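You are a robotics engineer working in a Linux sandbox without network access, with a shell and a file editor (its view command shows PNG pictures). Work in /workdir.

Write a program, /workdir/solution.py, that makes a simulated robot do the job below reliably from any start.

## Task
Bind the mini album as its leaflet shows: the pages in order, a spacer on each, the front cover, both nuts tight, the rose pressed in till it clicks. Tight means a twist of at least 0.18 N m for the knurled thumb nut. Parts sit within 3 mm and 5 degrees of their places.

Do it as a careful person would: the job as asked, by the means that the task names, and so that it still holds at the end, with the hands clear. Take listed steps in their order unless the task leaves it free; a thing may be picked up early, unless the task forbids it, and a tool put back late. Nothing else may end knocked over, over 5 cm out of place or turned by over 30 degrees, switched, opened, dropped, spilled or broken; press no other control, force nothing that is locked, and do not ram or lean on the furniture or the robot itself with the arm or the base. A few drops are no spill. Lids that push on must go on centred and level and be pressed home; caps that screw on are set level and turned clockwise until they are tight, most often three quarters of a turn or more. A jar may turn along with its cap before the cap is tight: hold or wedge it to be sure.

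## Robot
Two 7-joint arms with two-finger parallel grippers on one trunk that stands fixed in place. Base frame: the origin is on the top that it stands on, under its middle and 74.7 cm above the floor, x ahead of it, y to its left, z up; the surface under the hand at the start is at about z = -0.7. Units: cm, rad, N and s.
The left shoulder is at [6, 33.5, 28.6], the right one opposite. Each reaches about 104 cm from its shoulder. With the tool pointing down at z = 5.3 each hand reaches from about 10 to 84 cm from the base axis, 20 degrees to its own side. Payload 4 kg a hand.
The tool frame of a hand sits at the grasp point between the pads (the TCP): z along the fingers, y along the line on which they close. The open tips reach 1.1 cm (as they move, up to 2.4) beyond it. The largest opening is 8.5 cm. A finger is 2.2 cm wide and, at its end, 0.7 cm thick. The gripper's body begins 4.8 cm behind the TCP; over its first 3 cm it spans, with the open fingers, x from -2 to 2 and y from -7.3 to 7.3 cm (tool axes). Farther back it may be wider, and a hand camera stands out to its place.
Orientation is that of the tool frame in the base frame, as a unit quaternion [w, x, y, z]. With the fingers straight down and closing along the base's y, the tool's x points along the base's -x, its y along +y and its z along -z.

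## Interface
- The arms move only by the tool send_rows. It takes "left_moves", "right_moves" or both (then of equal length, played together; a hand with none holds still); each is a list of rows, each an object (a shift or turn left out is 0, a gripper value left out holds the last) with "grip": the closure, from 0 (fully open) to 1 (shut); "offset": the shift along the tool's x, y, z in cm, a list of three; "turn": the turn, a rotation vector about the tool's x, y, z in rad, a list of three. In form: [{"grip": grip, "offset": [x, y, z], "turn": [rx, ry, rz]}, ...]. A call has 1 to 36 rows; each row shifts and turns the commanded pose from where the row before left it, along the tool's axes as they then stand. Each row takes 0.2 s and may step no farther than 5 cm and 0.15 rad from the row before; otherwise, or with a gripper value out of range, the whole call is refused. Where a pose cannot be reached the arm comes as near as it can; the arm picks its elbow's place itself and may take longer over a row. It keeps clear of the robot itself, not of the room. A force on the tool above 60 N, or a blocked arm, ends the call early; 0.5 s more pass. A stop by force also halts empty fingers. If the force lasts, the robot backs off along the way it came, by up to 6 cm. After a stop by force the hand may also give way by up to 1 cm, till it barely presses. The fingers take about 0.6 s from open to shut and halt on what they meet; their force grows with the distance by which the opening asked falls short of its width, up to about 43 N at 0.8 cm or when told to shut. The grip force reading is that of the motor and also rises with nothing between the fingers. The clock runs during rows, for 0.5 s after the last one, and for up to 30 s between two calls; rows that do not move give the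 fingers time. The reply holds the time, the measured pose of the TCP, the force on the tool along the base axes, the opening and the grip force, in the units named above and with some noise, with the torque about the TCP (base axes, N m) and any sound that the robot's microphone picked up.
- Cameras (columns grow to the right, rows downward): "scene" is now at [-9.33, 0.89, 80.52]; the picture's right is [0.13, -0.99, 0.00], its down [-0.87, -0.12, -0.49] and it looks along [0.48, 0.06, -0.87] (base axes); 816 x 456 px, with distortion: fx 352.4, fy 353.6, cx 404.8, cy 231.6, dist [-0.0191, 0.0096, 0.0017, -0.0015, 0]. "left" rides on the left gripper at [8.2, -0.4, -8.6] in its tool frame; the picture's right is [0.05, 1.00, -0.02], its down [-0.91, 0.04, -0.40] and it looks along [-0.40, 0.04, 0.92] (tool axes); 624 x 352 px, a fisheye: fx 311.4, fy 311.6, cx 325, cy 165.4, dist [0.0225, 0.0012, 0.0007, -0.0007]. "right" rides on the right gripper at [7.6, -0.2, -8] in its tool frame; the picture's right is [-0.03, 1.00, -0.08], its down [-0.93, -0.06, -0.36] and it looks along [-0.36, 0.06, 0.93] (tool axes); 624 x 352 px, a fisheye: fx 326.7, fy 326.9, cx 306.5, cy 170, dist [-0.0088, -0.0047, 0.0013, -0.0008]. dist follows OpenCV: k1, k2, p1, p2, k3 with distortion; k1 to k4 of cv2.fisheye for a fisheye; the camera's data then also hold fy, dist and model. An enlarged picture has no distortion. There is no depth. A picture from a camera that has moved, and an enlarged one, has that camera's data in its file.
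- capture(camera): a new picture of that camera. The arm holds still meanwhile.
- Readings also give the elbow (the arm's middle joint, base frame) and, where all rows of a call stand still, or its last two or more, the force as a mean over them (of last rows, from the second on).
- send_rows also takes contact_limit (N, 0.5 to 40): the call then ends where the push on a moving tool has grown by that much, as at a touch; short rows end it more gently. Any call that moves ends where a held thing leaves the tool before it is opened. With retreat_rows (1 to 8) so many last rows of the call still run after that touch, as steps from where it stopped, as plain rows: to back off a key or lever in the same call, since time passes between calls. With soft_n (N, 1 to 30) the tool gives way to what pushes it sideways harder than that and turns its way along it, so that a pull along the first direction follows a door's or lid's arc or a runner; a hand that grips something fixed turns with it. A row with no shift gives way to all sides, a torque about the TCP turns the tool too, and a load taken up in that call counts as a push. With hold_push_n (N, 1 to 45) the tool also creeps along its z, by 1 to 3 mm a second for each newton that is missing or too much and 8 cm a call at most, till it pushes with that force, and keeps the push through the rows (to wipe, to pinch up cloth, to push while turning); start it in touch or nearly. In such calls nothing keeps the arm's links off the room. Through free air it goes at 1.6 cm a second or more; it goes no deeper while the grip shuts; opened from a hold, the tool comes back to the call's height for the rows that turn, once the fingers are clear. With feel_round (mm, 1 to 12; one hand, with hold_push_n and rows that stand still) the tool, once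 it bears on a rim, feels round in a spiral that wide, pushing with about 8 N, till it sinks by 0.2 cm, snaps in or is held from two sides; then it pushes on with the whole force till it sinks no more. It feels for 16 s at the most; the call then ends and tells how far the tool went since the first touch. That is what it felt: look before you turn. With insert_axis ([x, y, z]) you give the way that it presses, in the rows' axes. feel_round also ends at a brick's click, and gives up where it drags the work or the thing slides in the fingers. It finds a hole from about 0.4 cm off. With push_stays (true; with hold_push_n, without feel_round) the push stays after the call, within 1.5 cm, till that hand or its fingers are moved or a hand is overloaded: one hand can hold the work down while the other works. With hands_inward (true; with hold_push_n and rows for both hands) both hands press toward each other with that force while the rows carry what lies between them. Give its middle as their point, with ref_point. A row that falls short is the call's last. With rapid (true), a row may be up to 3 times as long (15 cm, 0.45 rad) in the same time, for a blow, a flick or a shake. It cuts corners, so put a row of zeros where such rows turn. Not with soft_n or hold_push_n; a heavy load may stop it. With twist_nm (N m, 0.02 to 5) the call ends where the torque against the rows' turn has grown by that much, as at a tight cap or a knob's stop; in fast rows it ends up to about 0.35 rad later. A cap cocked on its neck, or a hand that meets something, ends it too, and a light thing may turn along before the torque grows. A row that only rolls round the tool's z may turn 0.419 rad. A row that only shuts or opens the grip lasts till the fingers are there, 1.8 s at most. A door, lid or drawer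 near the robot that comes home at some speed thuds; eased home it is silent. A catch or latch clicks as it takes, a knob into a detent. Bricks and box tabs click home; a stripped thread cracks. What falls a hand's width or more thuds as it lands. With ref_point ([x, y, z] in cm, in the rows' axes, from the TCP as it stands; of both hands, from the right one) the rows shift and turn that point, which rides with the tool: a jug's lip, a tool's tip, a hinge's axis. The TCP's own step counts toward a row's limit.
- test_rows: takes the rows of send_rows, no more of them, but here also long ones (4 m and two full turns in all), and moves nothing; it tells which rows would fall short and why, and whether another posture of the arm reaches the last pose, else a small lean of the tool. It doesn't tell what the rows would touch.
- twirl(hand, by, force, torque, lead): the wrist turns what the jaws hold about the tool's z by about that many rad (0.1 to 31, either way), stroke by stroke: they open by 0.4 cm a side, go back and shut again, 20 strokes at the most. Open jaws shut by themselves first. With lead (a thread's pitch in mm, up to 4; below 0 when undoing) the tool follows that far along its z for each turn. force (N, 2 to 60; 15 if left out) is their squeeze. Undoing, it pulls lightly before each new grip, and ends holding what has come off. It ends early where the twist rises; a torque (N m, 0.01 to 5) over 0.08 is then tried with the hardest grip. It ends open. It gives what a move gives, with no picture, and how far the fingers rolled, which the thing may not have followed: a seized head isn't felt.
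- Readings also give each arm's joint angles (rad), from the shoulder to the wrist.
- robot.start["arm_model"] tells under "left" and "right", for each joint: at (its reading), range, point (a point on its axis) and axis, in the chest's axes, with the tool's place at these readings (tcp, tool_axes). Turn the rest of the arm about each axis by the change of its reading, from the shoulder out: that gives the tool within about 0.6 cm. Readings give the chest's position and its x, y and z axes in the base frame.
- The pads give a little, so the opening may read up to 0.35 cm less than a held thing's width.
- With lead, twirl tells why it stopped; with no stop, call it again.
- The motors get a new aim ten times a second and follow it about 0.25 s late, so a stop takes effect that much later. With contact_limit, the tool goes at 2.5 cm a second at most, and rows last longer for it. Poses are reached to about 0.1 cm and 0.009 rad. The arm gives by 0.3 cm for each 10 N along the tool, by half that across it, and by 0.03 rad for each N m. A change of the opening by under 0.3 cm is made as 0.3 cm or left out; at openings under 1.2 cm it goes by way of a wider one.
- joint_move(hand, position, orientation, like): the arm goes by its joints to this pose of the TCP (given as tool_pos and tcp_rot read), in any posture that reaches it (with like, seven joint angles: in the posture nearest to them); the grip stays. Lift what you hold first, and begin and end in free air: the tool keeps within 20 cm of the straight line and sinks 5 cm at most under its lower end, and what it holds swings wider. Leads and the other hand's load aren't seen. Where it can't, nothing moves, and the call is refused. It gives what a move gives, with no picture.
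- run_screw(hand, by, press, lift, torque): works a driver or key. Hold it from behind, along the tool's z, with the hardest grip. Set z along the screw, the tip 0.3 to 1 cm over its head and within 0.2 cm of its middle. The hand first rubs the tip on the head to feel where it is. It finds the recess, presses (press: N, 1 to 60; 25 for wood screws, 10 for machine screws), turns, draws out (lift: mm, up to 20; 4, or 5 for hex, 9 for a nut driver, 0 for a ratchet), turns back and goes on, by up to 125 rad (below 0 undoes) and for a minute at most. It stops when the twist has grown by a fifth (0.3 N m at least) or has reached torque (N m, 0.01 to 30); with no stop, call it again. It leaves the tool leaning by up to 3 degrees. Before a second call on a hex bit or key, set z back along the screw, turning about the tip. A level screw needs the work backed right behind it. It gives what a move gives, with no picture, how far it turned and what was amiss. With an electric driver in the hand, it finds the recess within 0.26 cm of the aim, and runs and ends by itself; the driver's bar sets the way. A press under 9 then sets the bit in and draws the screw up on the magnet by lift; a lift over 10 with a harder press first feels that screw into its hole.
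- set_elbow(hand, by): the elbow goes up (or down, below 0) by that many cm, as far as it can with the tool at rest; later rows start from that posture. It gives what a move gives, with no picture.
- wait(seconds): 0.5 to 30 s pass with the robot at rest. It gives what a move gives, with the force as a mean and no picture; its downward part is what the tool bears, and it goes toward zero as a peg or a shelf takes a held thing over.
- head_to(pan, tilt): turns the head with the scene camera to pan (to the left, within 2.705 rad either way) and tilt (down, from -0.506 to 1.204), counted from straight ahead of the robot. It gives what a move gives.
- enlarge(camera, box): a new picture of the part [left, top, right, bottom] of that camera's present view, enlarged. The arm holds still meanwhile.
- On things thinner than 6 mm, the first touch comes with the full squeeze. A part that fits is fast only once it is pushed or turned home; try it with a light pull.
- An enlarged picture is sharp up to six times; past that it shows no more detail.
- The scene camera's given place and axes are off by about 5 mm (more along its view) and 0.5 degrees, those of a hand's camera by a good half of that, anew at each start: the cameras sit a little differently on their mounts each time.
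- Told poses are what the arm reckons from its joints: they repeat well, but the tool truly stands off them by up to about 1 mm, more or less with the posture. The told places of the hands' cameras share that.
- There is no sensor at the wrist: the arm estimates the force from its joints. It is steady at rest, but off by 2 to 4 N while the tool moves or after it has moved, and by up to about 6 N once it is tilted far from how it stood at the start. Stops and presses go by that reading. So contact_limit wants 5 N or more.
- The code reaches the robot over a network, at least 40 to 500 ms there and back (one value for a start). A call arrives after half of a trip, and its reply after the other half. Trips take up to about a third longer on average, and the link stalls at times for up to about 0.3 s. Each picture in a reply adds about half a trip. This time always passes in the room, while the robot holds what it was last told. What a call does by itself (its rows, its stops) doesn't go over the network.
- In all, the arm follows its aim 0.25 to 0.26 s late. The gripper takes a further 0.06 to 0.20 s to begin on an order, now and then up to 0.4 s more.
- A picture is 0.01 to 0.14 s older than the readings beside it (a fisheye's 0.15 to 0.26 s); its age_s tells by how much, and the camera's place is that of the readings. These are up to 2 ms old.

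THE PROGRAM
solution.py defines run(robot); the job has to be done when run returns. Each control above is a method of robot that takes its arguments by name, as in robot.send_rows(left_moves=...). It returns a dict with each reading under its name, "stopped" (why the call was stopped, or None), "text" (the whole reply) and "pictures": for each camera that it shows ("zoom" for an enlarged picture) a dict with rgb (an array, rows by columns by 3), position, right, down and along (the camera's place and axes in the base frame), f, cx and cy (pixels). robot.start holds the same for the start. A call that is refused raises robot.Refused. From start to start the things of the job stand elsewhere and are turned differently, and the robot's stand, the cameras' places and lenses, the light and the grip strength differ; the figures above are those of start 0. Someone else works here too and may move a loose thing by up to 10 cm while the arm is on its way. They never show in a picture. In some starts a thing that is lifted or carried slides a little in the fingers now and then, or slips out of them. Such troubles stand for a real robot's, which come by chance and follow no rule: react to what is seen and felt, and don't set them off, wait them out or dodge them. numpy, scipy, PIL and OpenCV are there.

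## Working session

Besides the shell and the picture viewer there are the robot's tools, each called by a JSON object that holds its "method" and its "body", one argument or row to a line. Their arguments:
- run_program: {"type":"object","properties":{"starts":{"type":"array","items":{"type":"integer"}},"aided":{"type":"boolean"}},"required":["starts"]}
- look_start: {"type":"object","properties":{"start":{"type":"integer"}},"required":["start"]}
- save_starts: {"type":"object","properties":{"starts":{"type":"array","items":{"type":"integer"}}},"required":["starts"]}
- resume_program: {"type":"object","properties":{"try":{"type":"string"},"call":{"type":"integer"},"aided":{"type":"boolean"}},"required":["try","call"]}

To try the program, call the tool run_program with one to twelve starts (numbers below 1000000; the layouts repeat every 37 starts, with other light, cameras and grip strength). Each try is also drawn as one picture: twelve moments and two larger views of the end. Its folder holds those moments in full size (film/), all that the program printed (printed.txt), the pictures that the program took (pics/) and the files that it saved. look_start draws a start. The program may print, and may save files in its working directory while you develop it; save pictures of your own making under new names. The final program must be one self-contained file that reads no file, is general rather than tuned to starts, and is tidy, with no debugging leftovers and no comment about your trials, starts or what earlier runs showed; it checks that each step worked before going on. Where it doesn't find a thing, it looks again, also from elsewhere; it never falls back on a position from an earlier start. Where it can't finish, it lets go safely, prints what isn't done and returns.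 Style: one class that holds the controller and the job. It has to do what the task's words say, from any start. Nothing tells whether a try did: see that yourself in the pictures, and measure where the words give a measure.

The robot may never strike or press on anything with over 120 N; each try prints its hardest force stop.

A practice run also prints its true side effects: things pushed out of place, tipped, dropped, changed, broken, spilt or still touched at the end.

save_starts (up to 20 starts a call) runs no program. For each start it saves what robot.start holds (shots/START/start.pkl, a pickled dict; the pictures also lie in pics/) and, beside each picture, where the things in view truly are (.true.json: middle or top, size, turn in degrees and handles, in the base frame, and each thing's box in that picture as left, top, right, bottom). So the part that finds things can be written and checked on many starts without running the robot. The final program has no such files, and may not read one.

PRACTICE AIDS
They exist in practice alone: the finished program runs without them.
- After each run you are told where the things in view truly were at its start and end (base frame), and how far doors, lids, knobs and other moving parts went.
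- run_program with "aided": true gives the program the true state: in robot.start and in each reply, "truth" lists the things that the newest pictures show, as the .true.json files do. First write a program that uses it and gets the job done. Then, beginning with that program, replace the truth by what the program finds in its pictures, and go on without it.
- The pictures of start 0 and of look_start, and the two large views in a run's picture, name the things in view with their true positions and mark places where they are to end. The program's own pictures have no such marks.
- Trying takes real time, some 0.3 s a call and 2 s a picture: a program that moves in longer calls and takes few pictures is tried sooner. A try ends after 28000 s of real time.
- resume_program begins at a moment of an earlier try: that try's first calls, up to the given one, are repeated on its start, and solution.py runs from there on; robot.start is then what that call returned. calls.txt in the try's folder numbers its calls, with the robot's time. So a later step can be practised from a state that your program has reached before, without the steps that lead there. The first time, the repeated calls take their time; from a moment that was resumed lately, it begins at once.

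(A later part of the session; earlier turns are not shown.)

```bash
cd /workdir && cat src/a_geom.py src/b_arm.py src/c_see.py; cat dev/hook.py dev/full.py dev/drop.py; cat dev/ed.py; cat dev/show.py; cat dev/lg.sh
```

```text
"""Binds the mini album: pages and spacers on the posts, front cover, two nuts, the rose.

Units are cm, rad, N and s. Poses are 4x4 matrices in the robot's base frame.
"""
import re
from collections import namedtuple
from itertools import combinations, islice, product
from types import SimpleNamespace

import cv2
import numpy as np
from scipy.optimize import least_squares
from scipy.spatial.distance import cdist
from scipy.spatial.transform import Rotation

HANDS = ("left", "right")


# ---------------------------------------------------------------- poses

def frame(position=(0, 0, 0), turn=(0, 0, 0)):
    """The pose with this position and this rotation vector."""
    pose = np.eye(4)
    pose[:3, :3] = cv2.Rodrigues(np.array(turn, float))[0]
    pose[:3, 3] = position
    return pose


def yawed(angle):
    return frame(turn=(0, 0, angle))


def raised(pose, height):
    return frame((0, 0, height)) @ pose


def inverse(pose):
    return np.linalg.inv(pose)


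def apply(pose, points):
    return np.asarray(points, float) @ pose[:3, :3].T + pose[:3, 3]


def turn_of(pose):
    return Rotation.from_matrix(pose[:3, :3]).as_rotvec()


def yaw_of(pose):
    return np.arctan2(pose[1, 0] - pose[0, 1], pose[0, 0] + pose[1, 1])


def tilt_of(pose):
    return np.arccos(np.clip(pose[2, 2], -1, 1))


def levelled(pose, point=(0, 0, 0)):
    """The pose with its tilt taken out, about a point of its own."""
    return frame(apply(pose, point), (0, 0, yaw_of(pose))) @ frame(-np.array(point))


def length(vectors):
    return np.linalg.norm(vectors, axis=-1)


def apart(a, b):
    return length(a[:3, 3] - b[:3, 3])


def over_any(pose, others):
    return any(length((pose - other)[:2, 3]) < 1.5 for other in others)


def wrapped(angle):
    return (angle + np.pi) % (2 * np.pi) - np.pi


def hand_pose(tips, side, lean=0.0):
    """The tool pointing down with its fingertips at a point, its camera towards the azimuth
    'side', and leaning away from that side about the line on which the fingers close."""
    return (frame(tips, (0, 0, side)) @ frame(turn=(0, -lean, 0)) @ frame(turn=(np.pi, 0, 0))
            @ frame((0, 0, -FINGERTIP)))


def rows_of(shifts, turns):
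    """Rows in the controller's own steps, rounded so that no error adds up."""
    shifts, turns = (np.diff(np.cumsum(steps, 0).round(digits), axis=0, prepend=0).round(digits).tolist()
                     for steps, digits in ((shifts, 2), (turns, 3)))
    return [{"offset": shift, "turn": turn} for shift, turn in zip(shifts, turns)]


def grip_row(opening):
    return {"grip": float(np.clip(1 - opening / FULL_OPENING, 0, 1))}


# ---------------------------------------------------------------- the arms

FINGERTIP = 2.38        # how far the nearly shut fingertips reach beyond the TCP
FINGER_HALF_WIDTH = 1.1
FULL_OPENING = 8.5
WRIST = 30.95           # from the wrist joint to the TCP
HAND_BALLS = np.array([[0, 0, -23, 4.8], [0, 0, -15, 5.0], [5, 0, -16, 4.5], [0, 0, -9, 4.3],
                       [8, 0, -9, 3.3], [0, 0, -5.5, 2.3], [0, 3.5, -4.5, 2.8], [0, -3.5, -4.5, 2.8]])
BALL_RADII = np.concatenate([[6.0, 6.0, 6.5, 5.5, 5.0, 5.5], HAND_BALLS[:, 3]])
LEAST_GAPS = np.array([1.5] * 6 + [0.5] * len(HAND_BALLS))
FINGER_BALLS = np.array([[0, 2.2, 1.4, 1.3], [0, -2.2, 1.4, 1.3], [0, 2.6, -1, 1.8], [0, -2.6, -1, 1.8], [4, 0, -3, 1]])
TRUNK_BALLS = np.array([[-2, 0, z, 7.0] for z in range(5, 90, 10)])


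def other_hand(hand):
    return HANDS[hand == "left"]


def arm_chain(model, chest):
    """The arm's joints as screws in the base frame."""
    axes = np.array(model["axis"]) @ chest[:3, :3].T
    axes /= length(axes)[:, None]
    cross = np.array([np.cross(np.eye(3), axis) for axis in axes])
    tool = frame(model["tcp"])
    tool[:3, :3] = np.array(model["tool_axes"]).T
    return SimpleNamespace(at=np.array(model["at"]), range=np.array(model["range"]), cross=cross,
                           points=apply(chest, model["point"]), tool=chest @ tool,
                           sense=np.sign(axes[0, 2]))


def forward(chain, joints):
    """For rows of joint angles: the tool's poses and the middles of the balls that cover the arm."""
    angles = np.atleast_2d(joints) - chain.at
    moved = np.tile(np.eye(4), (len(angles), 1, 1))
    points = []
    for point, cross, angle in zip(chain.points, chain.cross, angles.T[:, :, None, None]):
        points.append(moved[:, :3, :3] @ point + moved[:, :3, 3])
        step = np.tile(np.eye(4), (len(angles), 1, 1))
        step[:, :3, :3] += np.sin(angle) * cross + (1 - np.cos(angle)) * (cross @ cross)
        step[:, :3, 3] = point - step[:, :3, :3] @ point
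        moved = moved @ step
    tools = moved @ chain.tool
    shoulder, elbow, wrist = points[1], points[3], points[5]
    links = ([shoulder + share * (elbow - shoulder) for share in (0.5, 0.75, 1)]
             + [elbow + share * (wrist - elbow) for share in (0.35, 0.7, 1)])
    hand = HAND_BALLS[:, :3] @ tools[:, :3, :3].transpose(0, 2, 1) + tools[:, None, :3, 3]
    return tools, np.concatenate([np.stack(links, 1), hand], 1)


def joint_room(chain, joints):
    return np.minimum(joints - chain.range[:, 0], chain.range[:, 1] - joints)


def first_guesses(chain, pose):
    """Two rough elbow-up postures for a pose, with the last joint wound either way."""
    shoulder, elbow, wrist = chain.points[[1, 3, 5]]
    upper, fore = length(elbow - shoulder), length(wrist - elbow)
    reach = pose[:3, 3] - WRIST * pose[:3, 2] - shoulder
    span = np.clip(length(reach), 25, upper + fore - 1)
    azimuth = np.arctan2(reach[1], reach[0])
    bend = np.arccos((span ** 2 - upper ** 2 - fore ** 2) / (2 * upper * fore))
    stoop = (np.arctan2(length(reach[:2]), reach[2])
             - np.arctan2(fore * np.sin(bend), upper + fore * np.cos(bend)))
    pitch = np.arctan2(pose[:2, 2] @ [np.cos(azimuth), np.sin(azimuth)], pose[2, 2]) % (2 * np.pi)
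    roll = chain.sense * wrapped(np.arctan2(pose[1, 0], pose[0, 0]) - azimuth)
    guesses = []
    for wound in (roll, roll - np.copysign(2 * np.pi, roll)):
        last = np.clip(wound, -2.7, 2.7)
        spill = np.clip(wound - last, -0.8, 0.8)
        guesses.append([chain.sense * azimuth - spill, stoop, -spill, bend, spill / 2,
                        pitch - stoop - bend, last])
    return guesses


def solve_postures(chain, poses, seeds, clearance, rounds=30, steered=True):
    """Joint angles for each pose that keep off the joints' ends and the surroundings or, if not
    'steered', that the arm comes to by the least motion, as it does when it follows rows.

    Gives the angles and how strained each posture is: infinite where it can't be taken."""
    poses, seeds = np.array(poses), np.array(seeds, float)
    wanted_room = np.array([0.4, 0.3, 0.4, 0.05, 0.4, 0.15, 0.4])
    nudges = np.vstack([np.zeros(7), 1e-4 * np.eye(7)])

    def misfit(joints, targets):
        tools, balls = forward(chain, joints)
        turn = 0.5 * np.cross(tools[:, :3, :3], targets[:, :3, :3], axis=1).sum(2)
        gaps = clearance(balls)
        return np.hstack([10 * (tools[:, :3, 3] - targets[:, :3, 3]), 300 * turn,
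                          8 * np.maximum(0, wanted_room - joint_room(chain, joints)),
                          0.6 * np.maximum(0, 4 - gaps), 0.5 * joints[:, [2, 4]]]), tools, gaps

    joints = seeds.copy()
    for _ in range(rounds):
        errors = misfit((joints[:, None] + nudges).reshape(-1, 7), np.repeat(poses, 8, 0))[0]
        errors = errors.reshape(len(joints), 8, -1)[..., :None if steered else 6]
        slopes = (errors[:, 1:] - errors[:, :1]) / 1e-4
        step = np.linalg.solve(slopes @ slopes.transpose(0, 2, 1) + 4 * np.eye(7),
                               slopes @ errors[:, 0, :, None])[..., 0]
        joints -= step / np.maximum(1, np.abs(step).max(1, keepdims=True) / (0.3 if steered else 0.1))
    errors, tools, gaps = misfit(joints, poses)
    sound = ((np.abs(tools - poses)[:, :3, 3].max(1) < 0.15)
             & (np.abs(tools - poses)[:, :3, :3].max((1, 2)) < 0.02)
             & (joint_room(chain, joints).min(1) > 0.03) & (gaps > LEAST_GAPS).all(1))
    return joints, np.where(sound, (errors[:, 6:] ** 2).sum(1), np.inf)


# ---------------------------------------------------------------- pictures

def view_of(picture, correction=np.eye(4), white=np.full(3, 255.0)):
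    """A picture with its camera's pose; 'correction' is the camera's true seat in its told one,
    'white' the colour in which it shows white paper."""
    pose = frame(picture["position"])
    pose[:3, :3] = np.array([picture["right"], picture["down"], picture["along"]]).T
    return SimpleNamespace(rgb=picture["rgb"].astype(np.float32), told=pose, pose=pose @ correction,
                           focal=np.array([picture["f"], picture.get("fy", picture["f"])]),
                           centre=np.array([picture["cx"], picture["cy"]]),
                           model=picture.get("model"), dist=picture.get("dist"), white=white, hidden=None)


def project(view, points):
    x, y, z = np.moveaxis(apply(inverse(view.pose), points), -1, 0)
    if view.model == "fisheye":
        radius = np.hypot(x, y) + 1e-9
        angle = np.arctan2(radius, z)
        gain = angle * np.polyval([*view.dist[::-1], 1], angle ** 2) / radius
        u, v = x * gain, y * gain
    else:
        u, v = x / np.maximum(z, 0.1), y / np.maximum(z, 0.1)
    if view.model == "radial":
        k1, k2, p1, p2, k3 = view.dist
        r2 = np.minimum(u * u + v * v, 4)
        gain = np.polyval([k3, k2, k1, 1], r2)
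        u, v = (u * gain + 2 * p1 * u * v + p2 * (r2 + 2 * u * u),
                v * gain + 2 * p2 * u * v + p1 * (r2 + 2 * v * v))
    return np.stack([u, v], -1) * view.focal + view.centre


def in_picture(view, pixels):
    return ((pixels > 2) & (pixels < np.array(view.rgb.shape[1::-1]) - 3)).all(-1)


def sample(image, pixels):
    """The colours at a two-dimensional array of pixel places."""
    pixels = np.clip(pixels, -1e4, 1e4).astype(np.float32)
    return cv2.remap(image, pixels, None, cv2.INTER_LINEAR, borderMode=cv2.BORDER_REPLICATE)


def flattened(view, plane, half, cell):
    """The xy plane of a pose as seen square on; rows run along its x, columns along its y."""
    counts = np.ceil(np.broadcast_to(half, 2) / cell).astype(int)
    grid = np.mgrid[-counts[0]:counts[0] + 1, -counts[1]:counts[1] + 1, :1][..., 0] * cell
    pixels_a_cell = cell * view.focal[0] / apart(view.pose, plane)
    smooth = cv2.GaussianBlur(view.rgb, (0, 0), max(0.5, 0.4 * pixels_a_cell))
    return sample(smooth, project(view, apply(plane, np.moveaxis(grid, 0, -1))))


def find_edges(view, pose, edges, span):
    """Looks across each drawn edge, 'span' cm either way, for the picture's own edge.

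    Gives its pixel, the direction across it, and its strength (0 where there is none)."""
    points = apply(pose, edges[:, :3])
    pixels = project(view, points)
    along = project(view, apply(pose, edges[:, :3] + 0.01 * edges[:, 3:6])) - pixels
    across = along[:, ::-1] * [1, -1] / (length(along)[:, None] + 1e-12)
    reach = max(2.5, span * view.focal[0] / np.median(length(points - view.pose[:3, 3])))
    offsets = np.arange(-np.ceil(reach) - 1.5, np.ceil(reach) + 1.6, 0.5)
    profiles = sample(cv2.GaussianBlur(view.rgb, (0, 0), 0.8),
                      pixels[:, None] + offsets[:, None] * across[:, None])
    slopes = (profiles[:, 2:] - profiles[:, :-2]) / (profiles.mean((1, 2), keepdims=True) + 30)
    offsets = offsets[1:-1]
    strength = length(slopes) * (slopes.sum(2) * edges[:, 6:] >= 0)
    before, here, after = strength[:, :-2], strength[:, 1:-1], strength[:, 2:]
    peaks = (here >= before) & (here > after) & (here > 0.025)
    best = np.argmax(peaks * np.sqrt(here) * np.exp(-(offsets[1:-1] / reach) ** 2), 1)
    before, here, after, peak = (a[np.arange(len(best)), best] for a in (before, here, after, peaks))
    offset = offsets[best + 1] + peak * 0.25 * (after - before) / (np.abs(2 * here - before - after) + 1e-9)
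    return pixels + offset[:, None] * across, across, here * peak * in_picture(view, pixels)




# ================= development hooks
import pickle, time, base64, functools
np.set_printoptions(precision=3, suppress=True, linewidth=200)
_LOG = open('log.txt', 'w'); _S = SimpleNamespace(calls=0, pics=0, depth=0, b=None, store=[])
def log(*a): print('%4d %6.1f' % (_S.calls, _S.b.now['time_s']), ' ' * _S.depth, *a, file=_LOG, flush=True)
def P(p, ref=None):
    if p is None: return 'None'
    if ref is not None: p = inverse(ref) @ p
    return '%s %s' % (np.round(p[:3, 3], 2), np.round(turn_of(p), 3))
def wrap(name, after=None, before=None):
    if not hasattr(AlbumBinder, name): return
    f = getattr(AlbumBinder, name)
    def g(self, *a, **k):
        if before: before(self, *a, **k)
        try: r = f(self, *a, **k)
        except Trouble as t:
            if not getattr(t, 'seen', 0): t.seen = 1; log('TROUBLE in', name, t)
            raise
        if after: after(self, r, *a, **k)
        return r
    setattr(AlbumBinder, name, g)
def _call(self, r, control, **k):
    _S.calls += 1
    ex = [l for l in r['text'].split('\n') if not l.startswith(('left_', 'right_', 'chest', 'head', 'time_s', 'hardest')) and 'joints allow' not in l]
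    if ex and control not in ('enlarge', 'capture', 'head_to'): log(control, [e[:230] for e in ex], self.hand and self.now[self.hand + '_ft_force'])
    if self.hand and self.albums and control in ('send_rows', 'joint_move'):
        B = apply(inverse(self.bench), forward(self.chains[self.hand], self.joints())[1][0]); x, y, z = B.T
        g = np.minimum(SIDE_WALLS - np.abs(y), np.maximum((LEAFLET_FOOT - x) * np.cos(LEAFLET_LEAN) + z * np.sin(LEAFLET_LEAN), z - LEAFLET_TOP)) - BALL_RADII
        if g.min() < 0.5: log('FORCED ROOM %.1f ball %d' % (g.min(), g.argmin()))
def _look(self, v, camera, *a, **k):
    v.id = _S.pics; _S.pics += 1
    pic = dict(self.now['pictures']['zoom']); cv2.imwrite('v%03d.png' % v.id, pic.pop('rgb')[:, :, ::-1])
    _S.store.append(dict(pic=pic, camera=camera, corr=self.corrections[camera], white=self.whites[camera], scale=self.scale, call=_S.calls,
                         tool=self.hand and self.tool(), opening=self.hand and self.opening(), fits=[], truth=self.now.get('truth'), albums=dict(self.albums)))
_fit = fit
_KN = {id(v): k for k, v in list(globals().items()) if isinstance(v, SimpleNamespace) and hasattr(v, 'draw')}
_KN.update({id(THINGS[n][0]): n for f in FACES for n in f[1:]})
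def fit(view, kind, pose, *a, **k):
    r = _fit(view, kind, pose, *a, **k)
    _S.store[view.id]['fits'].append((_KN[id(kind)], r[0], float(r[1]), pose))
    if _KN[id(kind)] in ('POSTS',) and (len(_S.store[view.id]['fits'])<2 or r[1]>0.55): log('fit v%d' % view.id, _KN[id(kind)], '%.2f' % r[1], P(r[0], pose))
    return r
def shares(): return sorted([round(f[2], 2) for f in _S.store[-1]['fits']])[::-1][:3]
wrap('call', _call); wrap('look', _look)
wrap('look_at', lambda s, r, name, guess, *a, **k: log('look_at v%d' % (_S.pics - 1), name, shares(), P(r and r.pose, guess), '| album:', P(r and r.pose, s.albums[s.hand])))
wrap('look_around', lambda s, r, name, guess: log('look_at v%d' % (_S.pics - 1), r.name if r else name, shares(), P(r and r.pose, guess), '| album:', P(r and r.pose, s.albums[s.hand]), 'MOVED face' if r and r.name != name else ''))
wrap('plan_grasp', lambda s, r, poses, *a, **k: log('plan NONE', [(p.name, P(p.pose)) for p in poses]) if r is None else log('plan', len(poses), 'FORCED turn of ' + r.name if THINGS[r.name][0].tipped else '', r.hand, 'cost %.1f side %.2f lean %.2f shift %.1f turn %.2f' % (r.cost, np.arctan2(r.grasp[1,0],r.grasp[0,0]), np.arcsin(r.grasp[2,0]), r.grasp[0,3]-s.scale*THINGS[r.name][0].grip[0], r.turn), P(r.pose, s.albums[r.hand])))
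wrap('lower', lambda s, r, d, *a, **k: log('lower %.2f short %.2f' % (d, r), s.now[s.hand + '_ft_force'], 'err', (s.tool() - s.aim)[:3, 3]))
wrap('open_to', lambda s, r, o: o == 0 and log('shut', s.opening(), s.now[s.hand + '_grip_force'], s.now[s.hand + '_ft_force']))
wrap('swing', lambda s, r, q, *a: np.abs(s.joints() - q).max() > 0.25 and log('swing off', s.joints() - q))
wrap('read_leaflet', lambda s, r: log(r))
wrap('find_album', lambda s, r: log('album', P(s.bench), s.scale))
wrap('calibrate', lambda s, r: [log('cal', h, P(s.corrections[h]), P(s.albums[h]), '%.4f' % s.scale, s.whites[h]) for h in HANDS])
def checkpoint(b, tag):
    log('==== checkpoint', tag, 'cpu %.0f' % time.process_time())
    d = {k: v for k, v in b.__dict__.items() if k not in ('robot', 'view', 'now', 'lenses')}
    if b.load: d['load'] = SimpleNamespace(**{**b.load.__dict__, 'kind': None})
    d['now'] = {k: v for k, v in b.now.items() if k not in ('pictures', 'truth')}
    d['lenses'] = {c: SimpleNamespace(**{**l.__dict__, 'rgb': l.rgb[:, :, :0], 'hidden': None}) for c, l in b.lenses.items()}
    pickle.dump(d, open('state_%d.pkl' % _S.calls, 'wb'))
def binder(robot, state=None):
    if state is None: b = AlbumBinder(robot)
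    else:
        b = AlbumBinder.__new__(AlbumBinder); b.__dict__.update(pickle.loads(base64.b64decode(state[1]))); b.robot = robot
        b.now.update(robot.start); _S.calls = state[0]
        if b.load: b.load.kind = THINGS[b.load.name][0]
    _S.b = b
    return b
def run(robot):
    try: experiment(binder(robot, STATE))
    finally: pickle.dump(_S.store, open('store.pkl', 'wb'))
def truths(b, *names):
    for t in b.now.get('truth', []):
        if t['name'].startswith(names): log('   truth', {k: v for k, v in t.items() if k not in ('box', 'size')})
def _truths(b):
    T=[t for t in b.now.get('truth',[]) if t['name'].startswith(('knurl','album front','resin')) and t['centre'][2]>b.bench[2,3]+3]
    return [(t['name'][:5],t['centre'],t['yaw'],t['foot_top_z'],t['tilt']) for t in T]
def _roll(b,r,o,a):
    h=b.hand; log('roll %.1f %.2f -> %.2f'%(o,a,r),'q7 %.2f q3 %.2f'%(b.joints()[6],b.joints()[2]),'w',b.opening(),b.now[h+'_grip_force'],'F',b.now[h+'_ft_force'],'Tz',b.twist(),'tips',np.round(apply(inverse(b.albums[h])@b.tool(),(0,0,FINGERTIP)),2),'room %.1f'%b.clearance(h)(forward(b.chains[h],b.joints())[1]).min())
wrap('roll',_roll)
wrap('is_tight',lambda b,r,*a: log('is_tight',r,b.twist()))
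wrap('push',lambda b,r,*a,**k: log('push',a,k,b.now[b.hand+'_ft_force'],'tips',np.round(apply(inverse(b.albums[b.hand])@b.tool(),(0,0,FINGERTIP)),2),b.clicked))
wrap('release',lambda b,r: abs((b.tool()-b.aim)[2,3])>0.15 and log('AIM OFF',(b.tool()-b.aim)[:3,3]))
wrap('inspect',lambda b,r,name,seat,*a: (name in('nut','rose') or r is None) and log('inspect',name,P(r),_truths(b)))
wrap('press_on',lambda b,r,*a: log('push: press_on',a,'%.2f'%r))
_n=[0]
wrap('thread',lambda b,r,*a: _n[0]>1 and log('catch: threaded at try',_n[0]),lambda b,*a: _n.__setitem__(0,0))
wrap('line_up',lambda b,r,g: (_n.__setitem__(0,_n[0]+1), log('lined up',P(b.tool()@b.load.hold,g))))
def experiment(b):
    if STATE is None: b.order=b.persist(b.survey); b.k=0
    steps=b.steps(b.order)
    try:
        for b.k in range(b.k,len(steps)):
            if SKIP(b.k,steps[b.k][0]): continue
            checkpoint(b,'%d %s %s'%(b.k,steps[b.k][0],time.strftime('%H:%M:%S')))
            b.persist(*steps[b.k][1:])
    except Trouble as t: log('GIVING UP',t); print('GIVING UP',t)
    checkpoint(b,'end '+time.strftime('%H:%M:%S')); b.stand_clear()
SKIP=lambda k,w: False
def _truths(b):
    T=[t for t in b.now.get('truth',[]) if t['name'].startswith(('knurl','album front','resin')) and t['centre'][2]>b.bench[2,3]+3]
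    return [(t['name'][:5],t['centre'],t['yaw'],t['foot_top_z'],t['tilt']) for t in T]
def _roll(b,r,o,a):
    h=b.hand; log('roll %.1f %.2f -> %.2f'%(o,a,r),'q7 %.2f q3 %.2f'%(b.joints()[6],b.joints()[2]),'w',b.opening(),b.now[h+'_grip_force'],'F',b.now[h+'_ft_force'],'Tz',b.twist(),'tips',np.round(apply(inverse(b.albums[h])@b.tool(),(0,0,FINGERTIP)),2),'room %.1f'%b.clearance(h)(forward(b.chains[h],b.joints())[1]).min())
wrap('roll',_roll)
wrap('is_tight',lambda b,r,*a: log('is_tight',r,b.twist()))
wrap('push',lambda b,r,*a,**k: log('push',a,k,b.now[b.hand+'_ft_force'],'tips',np.round(apply(inverse(b.albums[b.hand])@b.tool(),(0,0,FINGERTIP)),2),b.clicked))
wrap('release',lambda b,r: abs((b.tool()-b.aim)[2,3])>0.15 and log('AIM OFF',(b.tool()-b.aim)[:3,3]))
wrap('inspect',lambda b,r,name,seat,*a: (name in('nut','rose') or r is None) and log('inspect',name,P(r),_truths(b)))
wrap('press_on',lambda b,r,*a: log('push: press_on',a,'%.2f'%r))
_n=[0]
wrap('thread',lambda b,r,*a: _n[0]>1 and log('catch: threaded at try',_n[0]),lambda b,*a: _n.__setitem__(0,0))
wrap('line_up',lambda b,r,g: (_n.__setitem__(0,_n[0]+1), log('lined up',P(b.tool()@b.load.hold,g))))
def experiment(b):
    if STATE is None: b.order=b.persist(b.survey); b.k=0
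    steps=b.steps(b.order)
    try:
        for b.k in range(b.k,len(steps)):
            if SKIP(b.k,steps[b.k][0]): continue
            checkpoint(b,'%d %s %s'%(b.k,steps[b.k][0],time.strftime('%H:%M:%S')))
            b.persist(*steps[b.k][1:])
    except Trouble as t: log('GIVING UP',t); print('GIVING UP',t)
    checkpoint(b,'end '+time.strftime('%H:%M:%S')); b.stand_clear()
SKIP=lambda k,w: False
_D=SimpleNamespace(k=-1,n=0,rng=None)
def _drop(b,goal):
    if _D.rng is None: _D.rng=np.random.default_rng(int(abs(b.bench[0,3])*1e4))
    name=b.load.name
    if _D.k!=b.k: _D.k=b.k; _D.n=2 if name in('nut','rose') else int(_D.rng.random()<0.35)
    if _D.n<=0: return
    _D.n-=1; f=_D.rng.uniform(0,0.85)
    over=raised(goal,1.5)@inverse(b.load.hold); q,s=b.postures(b.hand,[over]); q=q[0][(s[0]+2*np.abs(q[0]-b.joints()).max(-1)).argmin()]
    mid=b.joints()+f*(q-b.joints()); T=forward(b.chains[b.hand],mid)[0][0]
    T=frame((*T[:2,3],b.aim[2,3]+f*(over-b.aim)[2,3]))@yawed(yaw_of(T@inverse(b.aim)))@frame(turn=turn_of(b.aim)+_D.rng.normal(0,0.05,3))
    try: b.go_over([T],[b.hand])
    except Trouble:
        if not b.load: raise
    log('FORCED drop of',name,'%.2f'%f,P(b.tool()@b.load.hold,b.bench))
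    d=(over-b.aim)[:3,3]*(1,1,0); d=d/length(d)*_D.rng.uniform(0.1,1.0)@b.aim[:3,:3]
    rows=rows_of([d]*4,[np.zeros(3)]*4); rows[0].update(grip_row(b.load.width+0.5)); b.play(rows); r=b.play([grip_row(0)]); b.arrived(r,b.tool())
wrap('carry_beside',None,_drop)
def _ws(b,r,name,out):
    if b.last_seen is not None:
        key={'nut':'knurl','rose':'resin','spacer':'spine','front cover':'album front'}.get(name,name.split()[0])
        log('FORCED search v%d'%(_S.pics-1),[(s.name,'%.2f'%s.share) for s in r],[(apply(inverse(b.bench),t['centre']).round(1).tolist(),t['tilt']) for t in b.now.get('truth',[]) if t['name'].startswith(key) and (t['tilt']>2 or length((t['centre']-b.last_seen)[:2])<6)])
wrap('whereabouts',_ws)
import glob
def sub(a,b,count=1):
    fs=[f for f in glob.glob('/workdir/src/*.py') if a in open(f).read()]
    assert len(fs)==1,(fs,a)
    s=open(fs[0]).read(); assert count is None or s.count(a)==count,(s.count(a),a); open(fs[0],'w').write(s.replace(a,b))
def redef(head,new):
    "replaces the function or method that starts with head"
    fs=[f for f in glob.glob('/workdir/src/*.py') if head in open(f).read()]
    assert len(fs)==1,(fs,head)
    L=open(fs[0]).read().split('\n'); I=[i for i,l in enumerate(L) if head in l]; assert len(I)==1,head; i=I[0]
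    ind=len(L[i])-len(L[i].lstrip()); j=i+1
    while j<len(L) and (not L[j].strip() or len(L[j])-len(L[j].lstrip())>ind): j+=1
    if new.strip():
        while not L[j-1].strip(): j-=1
        L[i:j]=new.strip('\n').split('\n')
    else: del L[i:j]
    open(fs[0],'w').write('\n'.join(L))
exec(open('/workdir/dev/lib.py').read())
def load_view(run,i,st=None):
    st=st or pickle.load(open(run+'/store.pkl','rb')); e=st[i]
    v=view_of({**e['pic'],'rgb':cv2.imread(run+'/v%03d.png'%i)[:,:,::-1]},e['corr'],e['white'])
    if e['camera']!='scene': v.hidden=behind_fingers(v,e['tool'],e['opening'])
    return v,e
if __name__=='__main__' and len(sys.argv)>3:
    run=glob.glob('/workdir/runs/'+sys.argv[1])[-1]; size=int(sys.argv[2]); st=pickle.load(open(run+'/store.pkl','rb')); ims=[]
    for a in sys.argv[3:]:
        v,e=load_view(run,int(a)%len(st),st); F=sorted(e['fits'],key=lambda f:-f[2])[:1]
        im=overlay(v,[((THINGS[f[0]][0] if f[0] in THINGS else globals()[f[0]]),f[1],e['scale']) for f in F]); k=size/im.shape[1]
        im=cv2.resize(im,None,fx=k,fy=k,interpolation=cv2.INTER_AREA); cv2.putText(im,a+' '+' '.join('%.2f'%f[2] for f in F),(3,16),0,.55,(255,255,0),2); ims.append(im)
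    tile(ims,min(len(ims),1600//size))
#!/bin/bash
# compact log filter
sed -E "s/the force on the tool changed by as much as was asked.*got\"/TOUCH/; s/\{'name': '//; s/'centre'://; s/'foot_top_z'/z/; s/ +/ /g; s/'//g; s/; the commanded pose is now the measured one//; s/knurled thumb //; s/album front //; s/\[ /[/g" | cut -c1-${1:-230}
```

```bash
cd /workdir && for s in 39 41 44 47 51 60; do echo "=== $s"; grep -E "FORCED|TROUBLE|GIVING" runs/024_start$s/log.txt | bash dev/lg.sh 190 | head -24; done; ls runs/024_start39 | head -5; ls runs/024_start39/film
```

```text
=== 39
 75 130.4 FORCED drop of red page 0.64 [2.87 20.06 8.78] [-0.009 0.023 0.002]
 77 133.1 TROUBLE in thread the red page has slipped out of the fingers
 82 139.0 FORCED search v22 [(red page, 0.99)] [([3.1, 14.4, 1.0], 6)]
 128 210.4 FORCED drop of spacer 0.22 [0.14 -23.79 9.72] [-0.012 0.021 0.007]
 130 213.3 TROUBLE in thread the spacer has slipped out of the fingers
 135 218.6 FORCED search v34 [(spacer, 1.00)] [([-0.1, -23.3, 1.6], 20)]
 151 242.0 FORCED search v38 [(spacer, 1.00)] [([-0.1, -23.3, 1.6], 20)]
 169 274.7 FORCED search v42 [(spacer, 1.00)] [([-0.1, -23.3, 1.6], 20)]
 185 299.6 FORCED search v46 [(spacer, 1.00)] [([-0.1, -23.3, 1.6], 20)]
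 203 335.2 FORCED search v50 [(spacer, 1.00)] [([-0.1, -23.3, 1.6], 20)]
 221 370.3 FORCED search v54 [(spacer, 1.00)] [([-0.1, -23.3, 1.6], 20)]
 235 402.1 FORCED search v58 [(spacer, 1.00)] [([-0.1, -23.3, 1.6], 20)]
 318 540.1 FORCED drop of spacer 0.65 [8.2 -7.99 9.68] [-0.033 0.033 0.067]
 320 543.0 TROUBLE in thread the spacer has slipped out of the fingers
 324 548.4 FORCED search v78 [(spacer, 1.00)] [([7.8, -7.4, 0.5], 9)]
 479 788.3 FORCED drop of spacer 0.46 [12.06 -17.9 9.61] [-0.022 0.004 0.05 ]
 481 791.2 TROUBLE in thread the spacer has slipped out of the fingers
 486 796.8 FORCED search v115 [(spacer, 0.99), (spacer, 0.78)] [([12.0, -17.6, 0.5], 24)]
 488 796.8 FORCED search v117 [(spacer, 0.74)] [([12.0, -17.6, 0.5], 24)]
 491 796.8 FORCED search v120 [(spacer, 1.00), (spacer, 0.76)] [([12.0, -17.6, 0.5], 24)]
 499 822.3 FORCED search v124 [(spacer, 1.00)] [([12.0, -17.6, 0.5], 24)]
 618 1020.2 TROUBLE in whereabouts no spacer is to be seen within reach
 681 1127.7 TROUBLE in whereabouts no spacer is to be seen within reach
 749 1246.7 TROUBLE in whereabouts no spacer is to be seen within reach
=== 41
 75 120.2 FORCED drop of red page 0.09 [-3.39 38.46 8.99] [0.031 -0.018 0.01 ]
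 77 122.7 TROUBLE in thread the red page has slipped out of the fingers
 84 129.8 FORCED search v23 [(red page, 1.00)] [([-3.4, 33.3, 0.8], 0)]
 98 155.8 TROUBLE in swing the red page has slipped out of the fingers
 102 161.6 FORCED search v26 [(red page, 1.00)] [([-0.3, -3.8, 0.5], 1)]
 185 272.3 FORCED search v46 [(orange page, 1.00)] [([8.8, 19.1, 0.8], 0)]
 198 293.1 FORCED drop of orange page 0.82 [2.18 8.92 8.85] [0.003 0.003 -0.004]
 200 295.7 TROUBLE in thread the orange page has slipped out of the fingers
 205 301.1 FORCED search v50 [(orange page, 0.80)] [([2.2, 3.4, 5.1], 36)]
 262 405.5 TROUBLE in whereabouts no orange page is to be seen within reach
 267 410.9 FORCED search v68 [(orange page, 1.00)] [([2.2, 3.4, 5.1], 36)]
 313 480.5 FORCED drop of spacer 0.07 [9.98 -26.75 9.66] [0.041 -0.055 0.025]
 315 482.9 TROUBLE in thread the spacer has slipped out of the fingers
 321 488.5 FORCED search v81 [(spacer, 1.00), (spacer, 1.00), (spacer, 1.00), (spacer, 1.00)] [([9.8, -26.7, 0.0], 0)]
 368 555.9 FORCED drop of green page 0.84 [1.9 2.83 8.78] [-0.009 0.059 -0.004]
 370 558.5 TROUBLE in thread the green page has slipped out of the fingers
 374 564.0 FORCED search v93 [(green page, 1.00)] [([1.8, -2.6, 1.8], 9)]
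 419 625.2 FORCED drop of spacer 0.12 [9.51 -30.1 9.69] [-0.031 0.02 0.1 ]
 421 627.6 TROUBLE in thread the spacer has slipped out of the fingers
 427 632.6 FORCED search v106 [(spacer, 1.00), (spacer, 1.00), (spacer, 1.00)] [([9.6, -30.2, 0.0], 0)]
 509 757.4 FORCED drop of spacer 0.61 [10.53 -11.3 9.62] [0.043 -0.036 1.934]
 511 760.0 TROUBLE in thread the spacer has slipped out of the fingers
 516 765.4 FORCED search v126 [(spacer, 1.00)] [([10.6, -11.0, 0.4], 5)]
 593 867.7 FORCED drop of spacer 0.70 [5.34 -9.67 9.5 ] [0.045 -0.017 0.032]
=== 44
 47 78.6 TROUBLE in call joint_move was refused: it found no way there; nothing moved
 176 267.9 FORCED drop of spacer 0.84 [2.19 -0.24 9.7 ] [-0.072 -0.032 0.013]
 178 270.6 TROUBLE in thread the spacer has slipped out of the fingers
 184 276.7 FORCED search v49 [(spacer, 1.00), (spacer, 1.00), (spacer, 1.00)] [([-0.0, 5.6, 0.8], 0), ([2.4, 0.1, 2.3], 17)]
 298 431.4 TROUBLE in line_up the green page doesnt sit in the fingers as it should
 318 463.6 FORCED search v78 [(green page, 1.00)] [([8.8, -19.2, 1.1], 0)]
 391 563.7 TROUBLE in thread the green page doesnt go onto the posts
 411 597.7 FORCED search v100 [(green page, 1.00)] [([8.8, -19.2, 1.1], 0)]
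 516 746.7 FORCED drop of spacer 0.72 [7.39 -6.44 9.58] [-0.112 0.026 -0.065]
 518 749.2 TROUBLE in thread the spacer has slipped out of the fingers
 523 754.1 FORCED search v122 [(spacer, 0.82)] [([7.2, -6.4, 1.2], 13), ([5.8, 1.4, 1.6], 12)]
 533 769.1 FORCED ROOM 0.3 ball 10
 534 770.1 FORCED ROOM 0.3 ball 10
 569 819.3 FORCED drop of blue page 0.48 [10.97 22.66 8.73] [-0.026 -0.047 -0.029]
 571 822.0 TROUBLE in thread the blue page has slipped out of the fingers
 576 828.0 FORCED search v134 [(blue page, 1.00)] [([10.7, 17.2, 1.1], 0)]
 623 899.2 FORCED drop of spacer 0.57 [9.53 -15.95 9.72] [-0.031 -0.062 1.78 ]
 625 901.8 TROUBLE in thread the spacer has slipped out of the fingers
 630 907.2 FORCED search v146 [(spacer, 1.00)] [([9.8, -15.7, 1.0], 0)]
 677 974.4 FORCED drop of purple page 0.50 [-1.98 16.63 9.12] [0.029 0.028 0.082]
 679 977.1 TROUBLE in thread the purple page has slipped out of the fingers
 737 1079.0 TROUBLE in whereabouts no purple page is to be seen within reach
 791 1163.2 TROUBLE in whereabouts no purple page is to be seen within reach
 848 1257.6 TROUBLE in whereabouts no purple page is to be seen within reach
=== 47
 45 77.1 TROUBLE in call joint_move was refused: it found no way there; nothing moved
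 77 138.6 FORCED drop of red page 0.42 [1.98 26.73 8.36] [-0.011 -0.039 -0.009]
 79 141.2 TROUBLE in thread the red page has slipped out of the fingers
 85 148.4 FORCED search v23 [(red page, 0.99)] [([1.9, 19.4, 1.3], 5)]
 164 261.9 FORCED drop of orange page 0.59 [4.64 11.85 8.98] [0.021 0.034 0.037]
 166 264.4 TROUBLE in thread the orange page has slipped out of the fingers
 181 286.2 FORCED search v47 [(orange page, 0.77)] [([5.1, 6.1, 4.0], 59)]
 237 378.0 TROUBLE in whereabouts no orange page is to be seen within reach
 291 459.1 TROUBLE in whereabouts no orange page is to be seen within reach
 345 540.8 TROUBLE in whereabouts no orange page is to be seen within reach
 399 623.0 TROUBLE in whereabouts no orange page is to be seen within reach
 453 706.5 TROUBLE in whereabouts no orange page is to be seen within reach
 507 789.0 TROUBLE in whereabouts no orange page is to be seen within reach
 561 871.1 TROUBLE in whereabouts no orange page is to be seen within reach
 615 954.5 TROUBLE in whereabouts no orange page is to be seen within reach
 669 1036.5 TROUBLE in whereabouts no orange page is to be seen within reach
 723 1120.8 TROUBLE in whereabouts no orange page is to be seen within reach
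 777 1205.3 TROUBLE in whereabouts no orange page is to be seen within reach
 777 1205.3 GIVING UP no orange page is to be seen within reach
=== 51
 112 189.8 FORCED search v31 [(spacer, 1.00), (spacer, 1.00), (spacer, 1.00), (spacer, 1.00), (spacer, 1.00)] [([-4.8, -30.5, 0.1], 0)]
 162 275.3 FORCED search v43 [(orange page, 1.00)] [([8.8, 19.2, 0.9], 0)]
 175 301.5 FORCED drop of orange page 0.68 [4.46 11.26 8.9 ] [-0.002 0.024 -0.091]
 177 304.4 TROUBLE in thread the orange page has slipped out of the fingers
 181 310.2 FORCED search v46 [(orange page, 0.74)] [([3.7, 5.7, 7.1], 1)]
 237 417.0 TROUBLE in whereabouts no orange page is to be seen within reach
 241 423.8 FORCED search v63 [(orange page, 0.74)] [([3.7, 5.7, 7.1], 1)]
 298 528.5 TROUBLE in whereabouts no orange page is to be seen within reach
 303 535.0 FORCED search v81 [(orange page, 0.82)] [([3.7, 5.7, 7.1], 1)]
 360 639.8 TROUBLE in whereabouts no orange page is to be seen within reach
 365 646.3 FORCED search v99 [(orange page, 0.82)] [([3.7, 5.7, 7.1], 1)]
 411 737.7 TROUBLE in call joint_move was refused: it found no way there; nothing moved
 419 750.5 TROUBLE in whereabouts no orange page is to be seen within reach
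 424 756.9 FORCED search v116 [(orange page, 0.83)] [([3.7, 5.7, 7.1], 1)]
 470 848.6 TROUBLE in call joint_move was refused: it found no way there; nothing moved
 478 861.3 TROUBLE in whereabouts no orange page is to be seen within reach
 482 868.0 FORCED search v132 [(orange page, 0.75)] [([3.7, 5.7, 7.1], 1)]
 529 962.8 TROUBLE in call joint_move was refused: it found no way there; nothing moved
 537 975.6 TROUBLE in whereabouts no orange page is to be seen within reach
 542 982.1 FORCED search v149 [(orange page, 0.82)] [([3.7, 5.7, 7.1], 1)]
 588 1075.9 TROUBLE in call joint_move was refused: it found no way there; nothing moved
 596 1089.4 TROUBLE in whereabouts no orange page is to be seen within reach
 601 1096.0 FORCED search v166 [(orange page, 0.82)] [([3.7, 5.7, 7.1], 1)]
 648 1193.4 TROUBLE in call joint_move was refused: it found no way there; nothing moved
=== 60
 76 119.2 FORCED drop of red page 0.41 [1.27 26.87 8.77] [-0.016 0.05 0.032]
 78 121.8 TROUBLE in thread the red page has slipped out of the fingers
 83 126.6 FORCED search v22 [(red page, 1.00)] [([1.4, 21.1, 1.2], 4)]
 128 187.8 FORCED search v34 [(spacer, 0.82)] [([-4.4, -27.3, 0.0], 0), ([-3.8, -35.5, 0.0], 0)]
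 131 187.8 FORCED search v37 [(spacer, 1.00), (spacer, 1.00), (spacer, 1.00), (spacer, 1.00), (spacer, 1.00)] [([-4.4, -27.3, 0.0], 0), ([-3.8, -35.5, 0.0], 0)]
 206 291.7 FORCED ROOM 0.4 ball 10
 208 296.1 FORCED drop of spacer 0.37 [9.78 -17.26 9.66] [-0.023 -0.033 -0.106]
 210 298.7 TROUBLE in thread the spacer has slipped out of the fingers
 215 304.0 FORCED search v57 [(spacer, 0.93)] [([10.1, -16.8, 1.3], 23)]
 223 321.4 FORCED search v61 [(spacer, 1.00), (spacer, 1.00), (spacer, 1.00)] [([10.1, -16.8, 1.3], 23)]
 273 393.5 FORCED search v74 [(green page, 0.91)] [([6.1, -17.8, 0.8], 0)]
 289 417.2 FORCED search v78 [(green page, 0.91)] [([5.1, -17.9, 0.8], 0)]
 305 444.3 FORCED search v82 [(green page, 0.92)] [([5.1, -17.9, 0.8], 0)]
 322 470.7 FORCED search v86 [(green page, 0.93)] [([4.4, -17.8, 0.8], 0)]
 341 499.1 FORCED search v90 [(green page, 0.94)] [([4.5, -19.8, 0.8], 1)]
 357 524.7 FORCED search v94 [(green page, 0.90)] [([4.0, -19.4, 0.5], 7)]
 378 556.0 FORCED search v98 [(green page, 0.89)] [([5.7, -19.4, 0.8], 0)]
 398 586.5 FORCED search v102 [(green page, 0.93)] [([5.6, -19.2, 0.7], 0)]
 414 612.0 FORCED search v106 [(green page, 0.94)] [([5.5, -19.3, 0.7], 0)]
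 433 640.3 FORCED search v110 [(green page, 0.89)] [([5.6, -20.4, 0.8], 1)]
 446 660.7 FORCED drop of green page 0.09 [5.64 -13.26 8.94] [0.018 -0.005 0.006]
 448 663.2 TROUBLE in thread the green page has slipped out of the fingers
 453 668.7 FORCED search v114 [(green page, 0.94)] [([5.1, -18.8, 0.8], 0)]
 464 688.3 GIVING UP the fingers didnt get the green page
calls.txt
film
film.png
log.txt
pics
00_0s.png
01_60s.png
02_106s.png
03_219s.png
04_424s.png
05_585s.png
06_815s.png
07_1007s.png
08_1381s.png
09_1886s.png
10_2091s.png
11_2433s.png
```

```bash
cd /workdir && for s in 39 41 44 47 51 60; do echo "=== $s"; cat runs/024_start$s/printed.txt | sed 's/Trying again: //' | uniq -c | cut -c1-110 | head -20; done; sed -n '/checkpoint 1 /,/checkpoint 2 /p' runs/024_start51/log.txt | bash dev/lg.sh 200 | head -20
```

```text
=== 39
      1 the red page has slipped out of the fingers.
      1 the spacer has slipped out of the fingers.
      1 the spacer isn't where it was seen.
      2 the spacer has slipped out of the fingers.
     11 no spacer is to be seen within reach.
      1 GIVING UP no spacer is to be seen within reach
=== 41
      2 the red page has slipped out of the fingers.
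      2 the orange page has slipped out of the fingers.
      1 no orange page is to be seen within reach.
      1 the spacer has slipped out of the fingers.
      1 the green page has slipped out of the fingers.
      3 the spacer has slipped out of the fingers.
      2 the nut has slipped out of the fingers.
      9 no front cover is to be seen within reach.
      1 GIVING UP no front cover is to be seen within reach
=== 44
      1 the spacer has slipped out of the fingers.
      1 the green page doesn't sit in the fingers as it should.
      1 the green page doesn't go onto the posts.
      1 the spacer has slipped out of the fingers.
      1 the blue page has slipped out of the fingers.
      1 the spacer has slipped out of the fingers.
      1 the purple page has slipped out of the fingers.
     10 no purple page is to be seen within reach.
      1 GIVING UP no purple page is to be seen within reach
=== 47
      1 the red page has slipped out of the fingers.
      1 the orange page has slipped out of the fingers.
     10 no orange page is to be seen within reach.
      1 GIVING UP no orange page is to be seen within reach
=== 51
      1 the spacer has slipped out of the fingers.
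      2 the orange page has slipped out of the fingers.
      9 no orange page is to be seen within reach.
      1 GIVING UP no orange page is to be seen within reach
=== 60
      1 the red page has slipped out of the fingers.
      1 the spacer is no longer where it was.
      1 the spacer has slipped out of the fingers.
      2 the fingers didn't get the green page.
      1 the fingers met something above the green page.
      5 the fingers didn't get the green page.
      1 the fingers met something above the green page.
      1 the fingers didn't get the green page.
      1 the green page has slipped out of the fingers.
      1 GIVING UP the fingers didn't get the green page
 92 159.1 ==== checkpoint 1 laying in the spacer 07:12:29 cpu 8
 94 163.4 plan 5 right cost 8.3 side 0.00 lean 0.00 shift 0.0 turn 0.00 [-4.89 -34.75 0.17] [0.013 0.004 0.001]
 98 171.0 look_at v27 spacer [1.0, 0.6] [-0.01 -1.08 0.42] [-0.015 -0.01 -0.001] | album: [-4.89 -35.83 0.57] [-0.002 -0.007 0. ] 
 102 176.0 look_at v28 spacer [1.0] [-0.01 0.02 -0.05] [0.004 0.003 0. ] | album: [-4.9 -35.82 0.53] [0.002 -0.003 0.001]
 104 179.7 lower 1.20 short 0.00 [-1.1, 0.3, 0.9] err [0.043 -0.003 -0.028]
 105 181.1 shut 2.12 57.5 [-0.8, 0.4, 1.4]
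 106 183.3 send_rows [stopped in row 9 (right hand): the held thing left the tool] [-2.3, 1.5, -0.2]
 112 189.8 FORCED search v31 [(spacer, 1.00), (spacer, 1.00), (spacer, 1.00), (spacer, 1.00), (spacer, 1.00)] [([-4.8, -30.5, 0.1], 0)]
 112 189.8 plan 5 right cost 9.6 side 3.14 lean 0.00 shift -0.0 turn 0.00 [9.99 -32.89 0.25] [0.015 0.01 -0.021]
 116 204.5 look_at v32 spacer [1.0] [0.22 -1.17 0.33] [-0.012 0. 0.002] | album: [10.19 -34.07 0.57] [0.003 0.01 -0.019] 
 120 209.4 look_at v33 spacer [1.0, 0.55] [0.02 0.02 -0.01] [-0.001 -0.004 0.001] | album: [10.21 -34.05 0.55] [0.002 0.006 -0.019]
 122 213.1 lower 1.20 short 0.00 [-1.4, 1.4, 1.0] err [-0.014 0.016 0.005]
 123 214.5 shut 2.12 57.7 [-1.4, 1.4, 1.2]
 128 223.8 look_at v34 spacer [0.94] [-0.05 0.04 0. ] [-0.006 0.006 -0.004] | album: [2.98 -2.99 9.62] [-0.006 0.01 -0. ]
 130 225.6 fit v35 POSTS 0.96 [0.02 0.07 0.03] [-0. -0. -0.001]
 133 229.1 look_at v36 spacer [0.97, 0.24] [0.06 -0.04 -0.02] [0.005 0. -0.002] | album: [0.07 -0.02 8.59] [0.006 -0.004 0.001]
 134 230.6 lined up [0.01 0.02 0.38] [-0.004 -0.003 0.003]
 135 232.6 lower 1.05 short 0.00 [-1.7, 0.6, 0.6] err [-0.021 -0.003 0.048]
 137 233.9 look_at v37 spacer [0.98, 0.26] [0.02 0.02 0.01] [0. -0. -0.] | album: [0.01 0.01 6.8 ] [-0.002 -0.002 0.001]
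 138 238.2 lower 5.78 short 0.00 [-0.6, -0.8, 4.5] err [0.009 -0.023 0.073]
```

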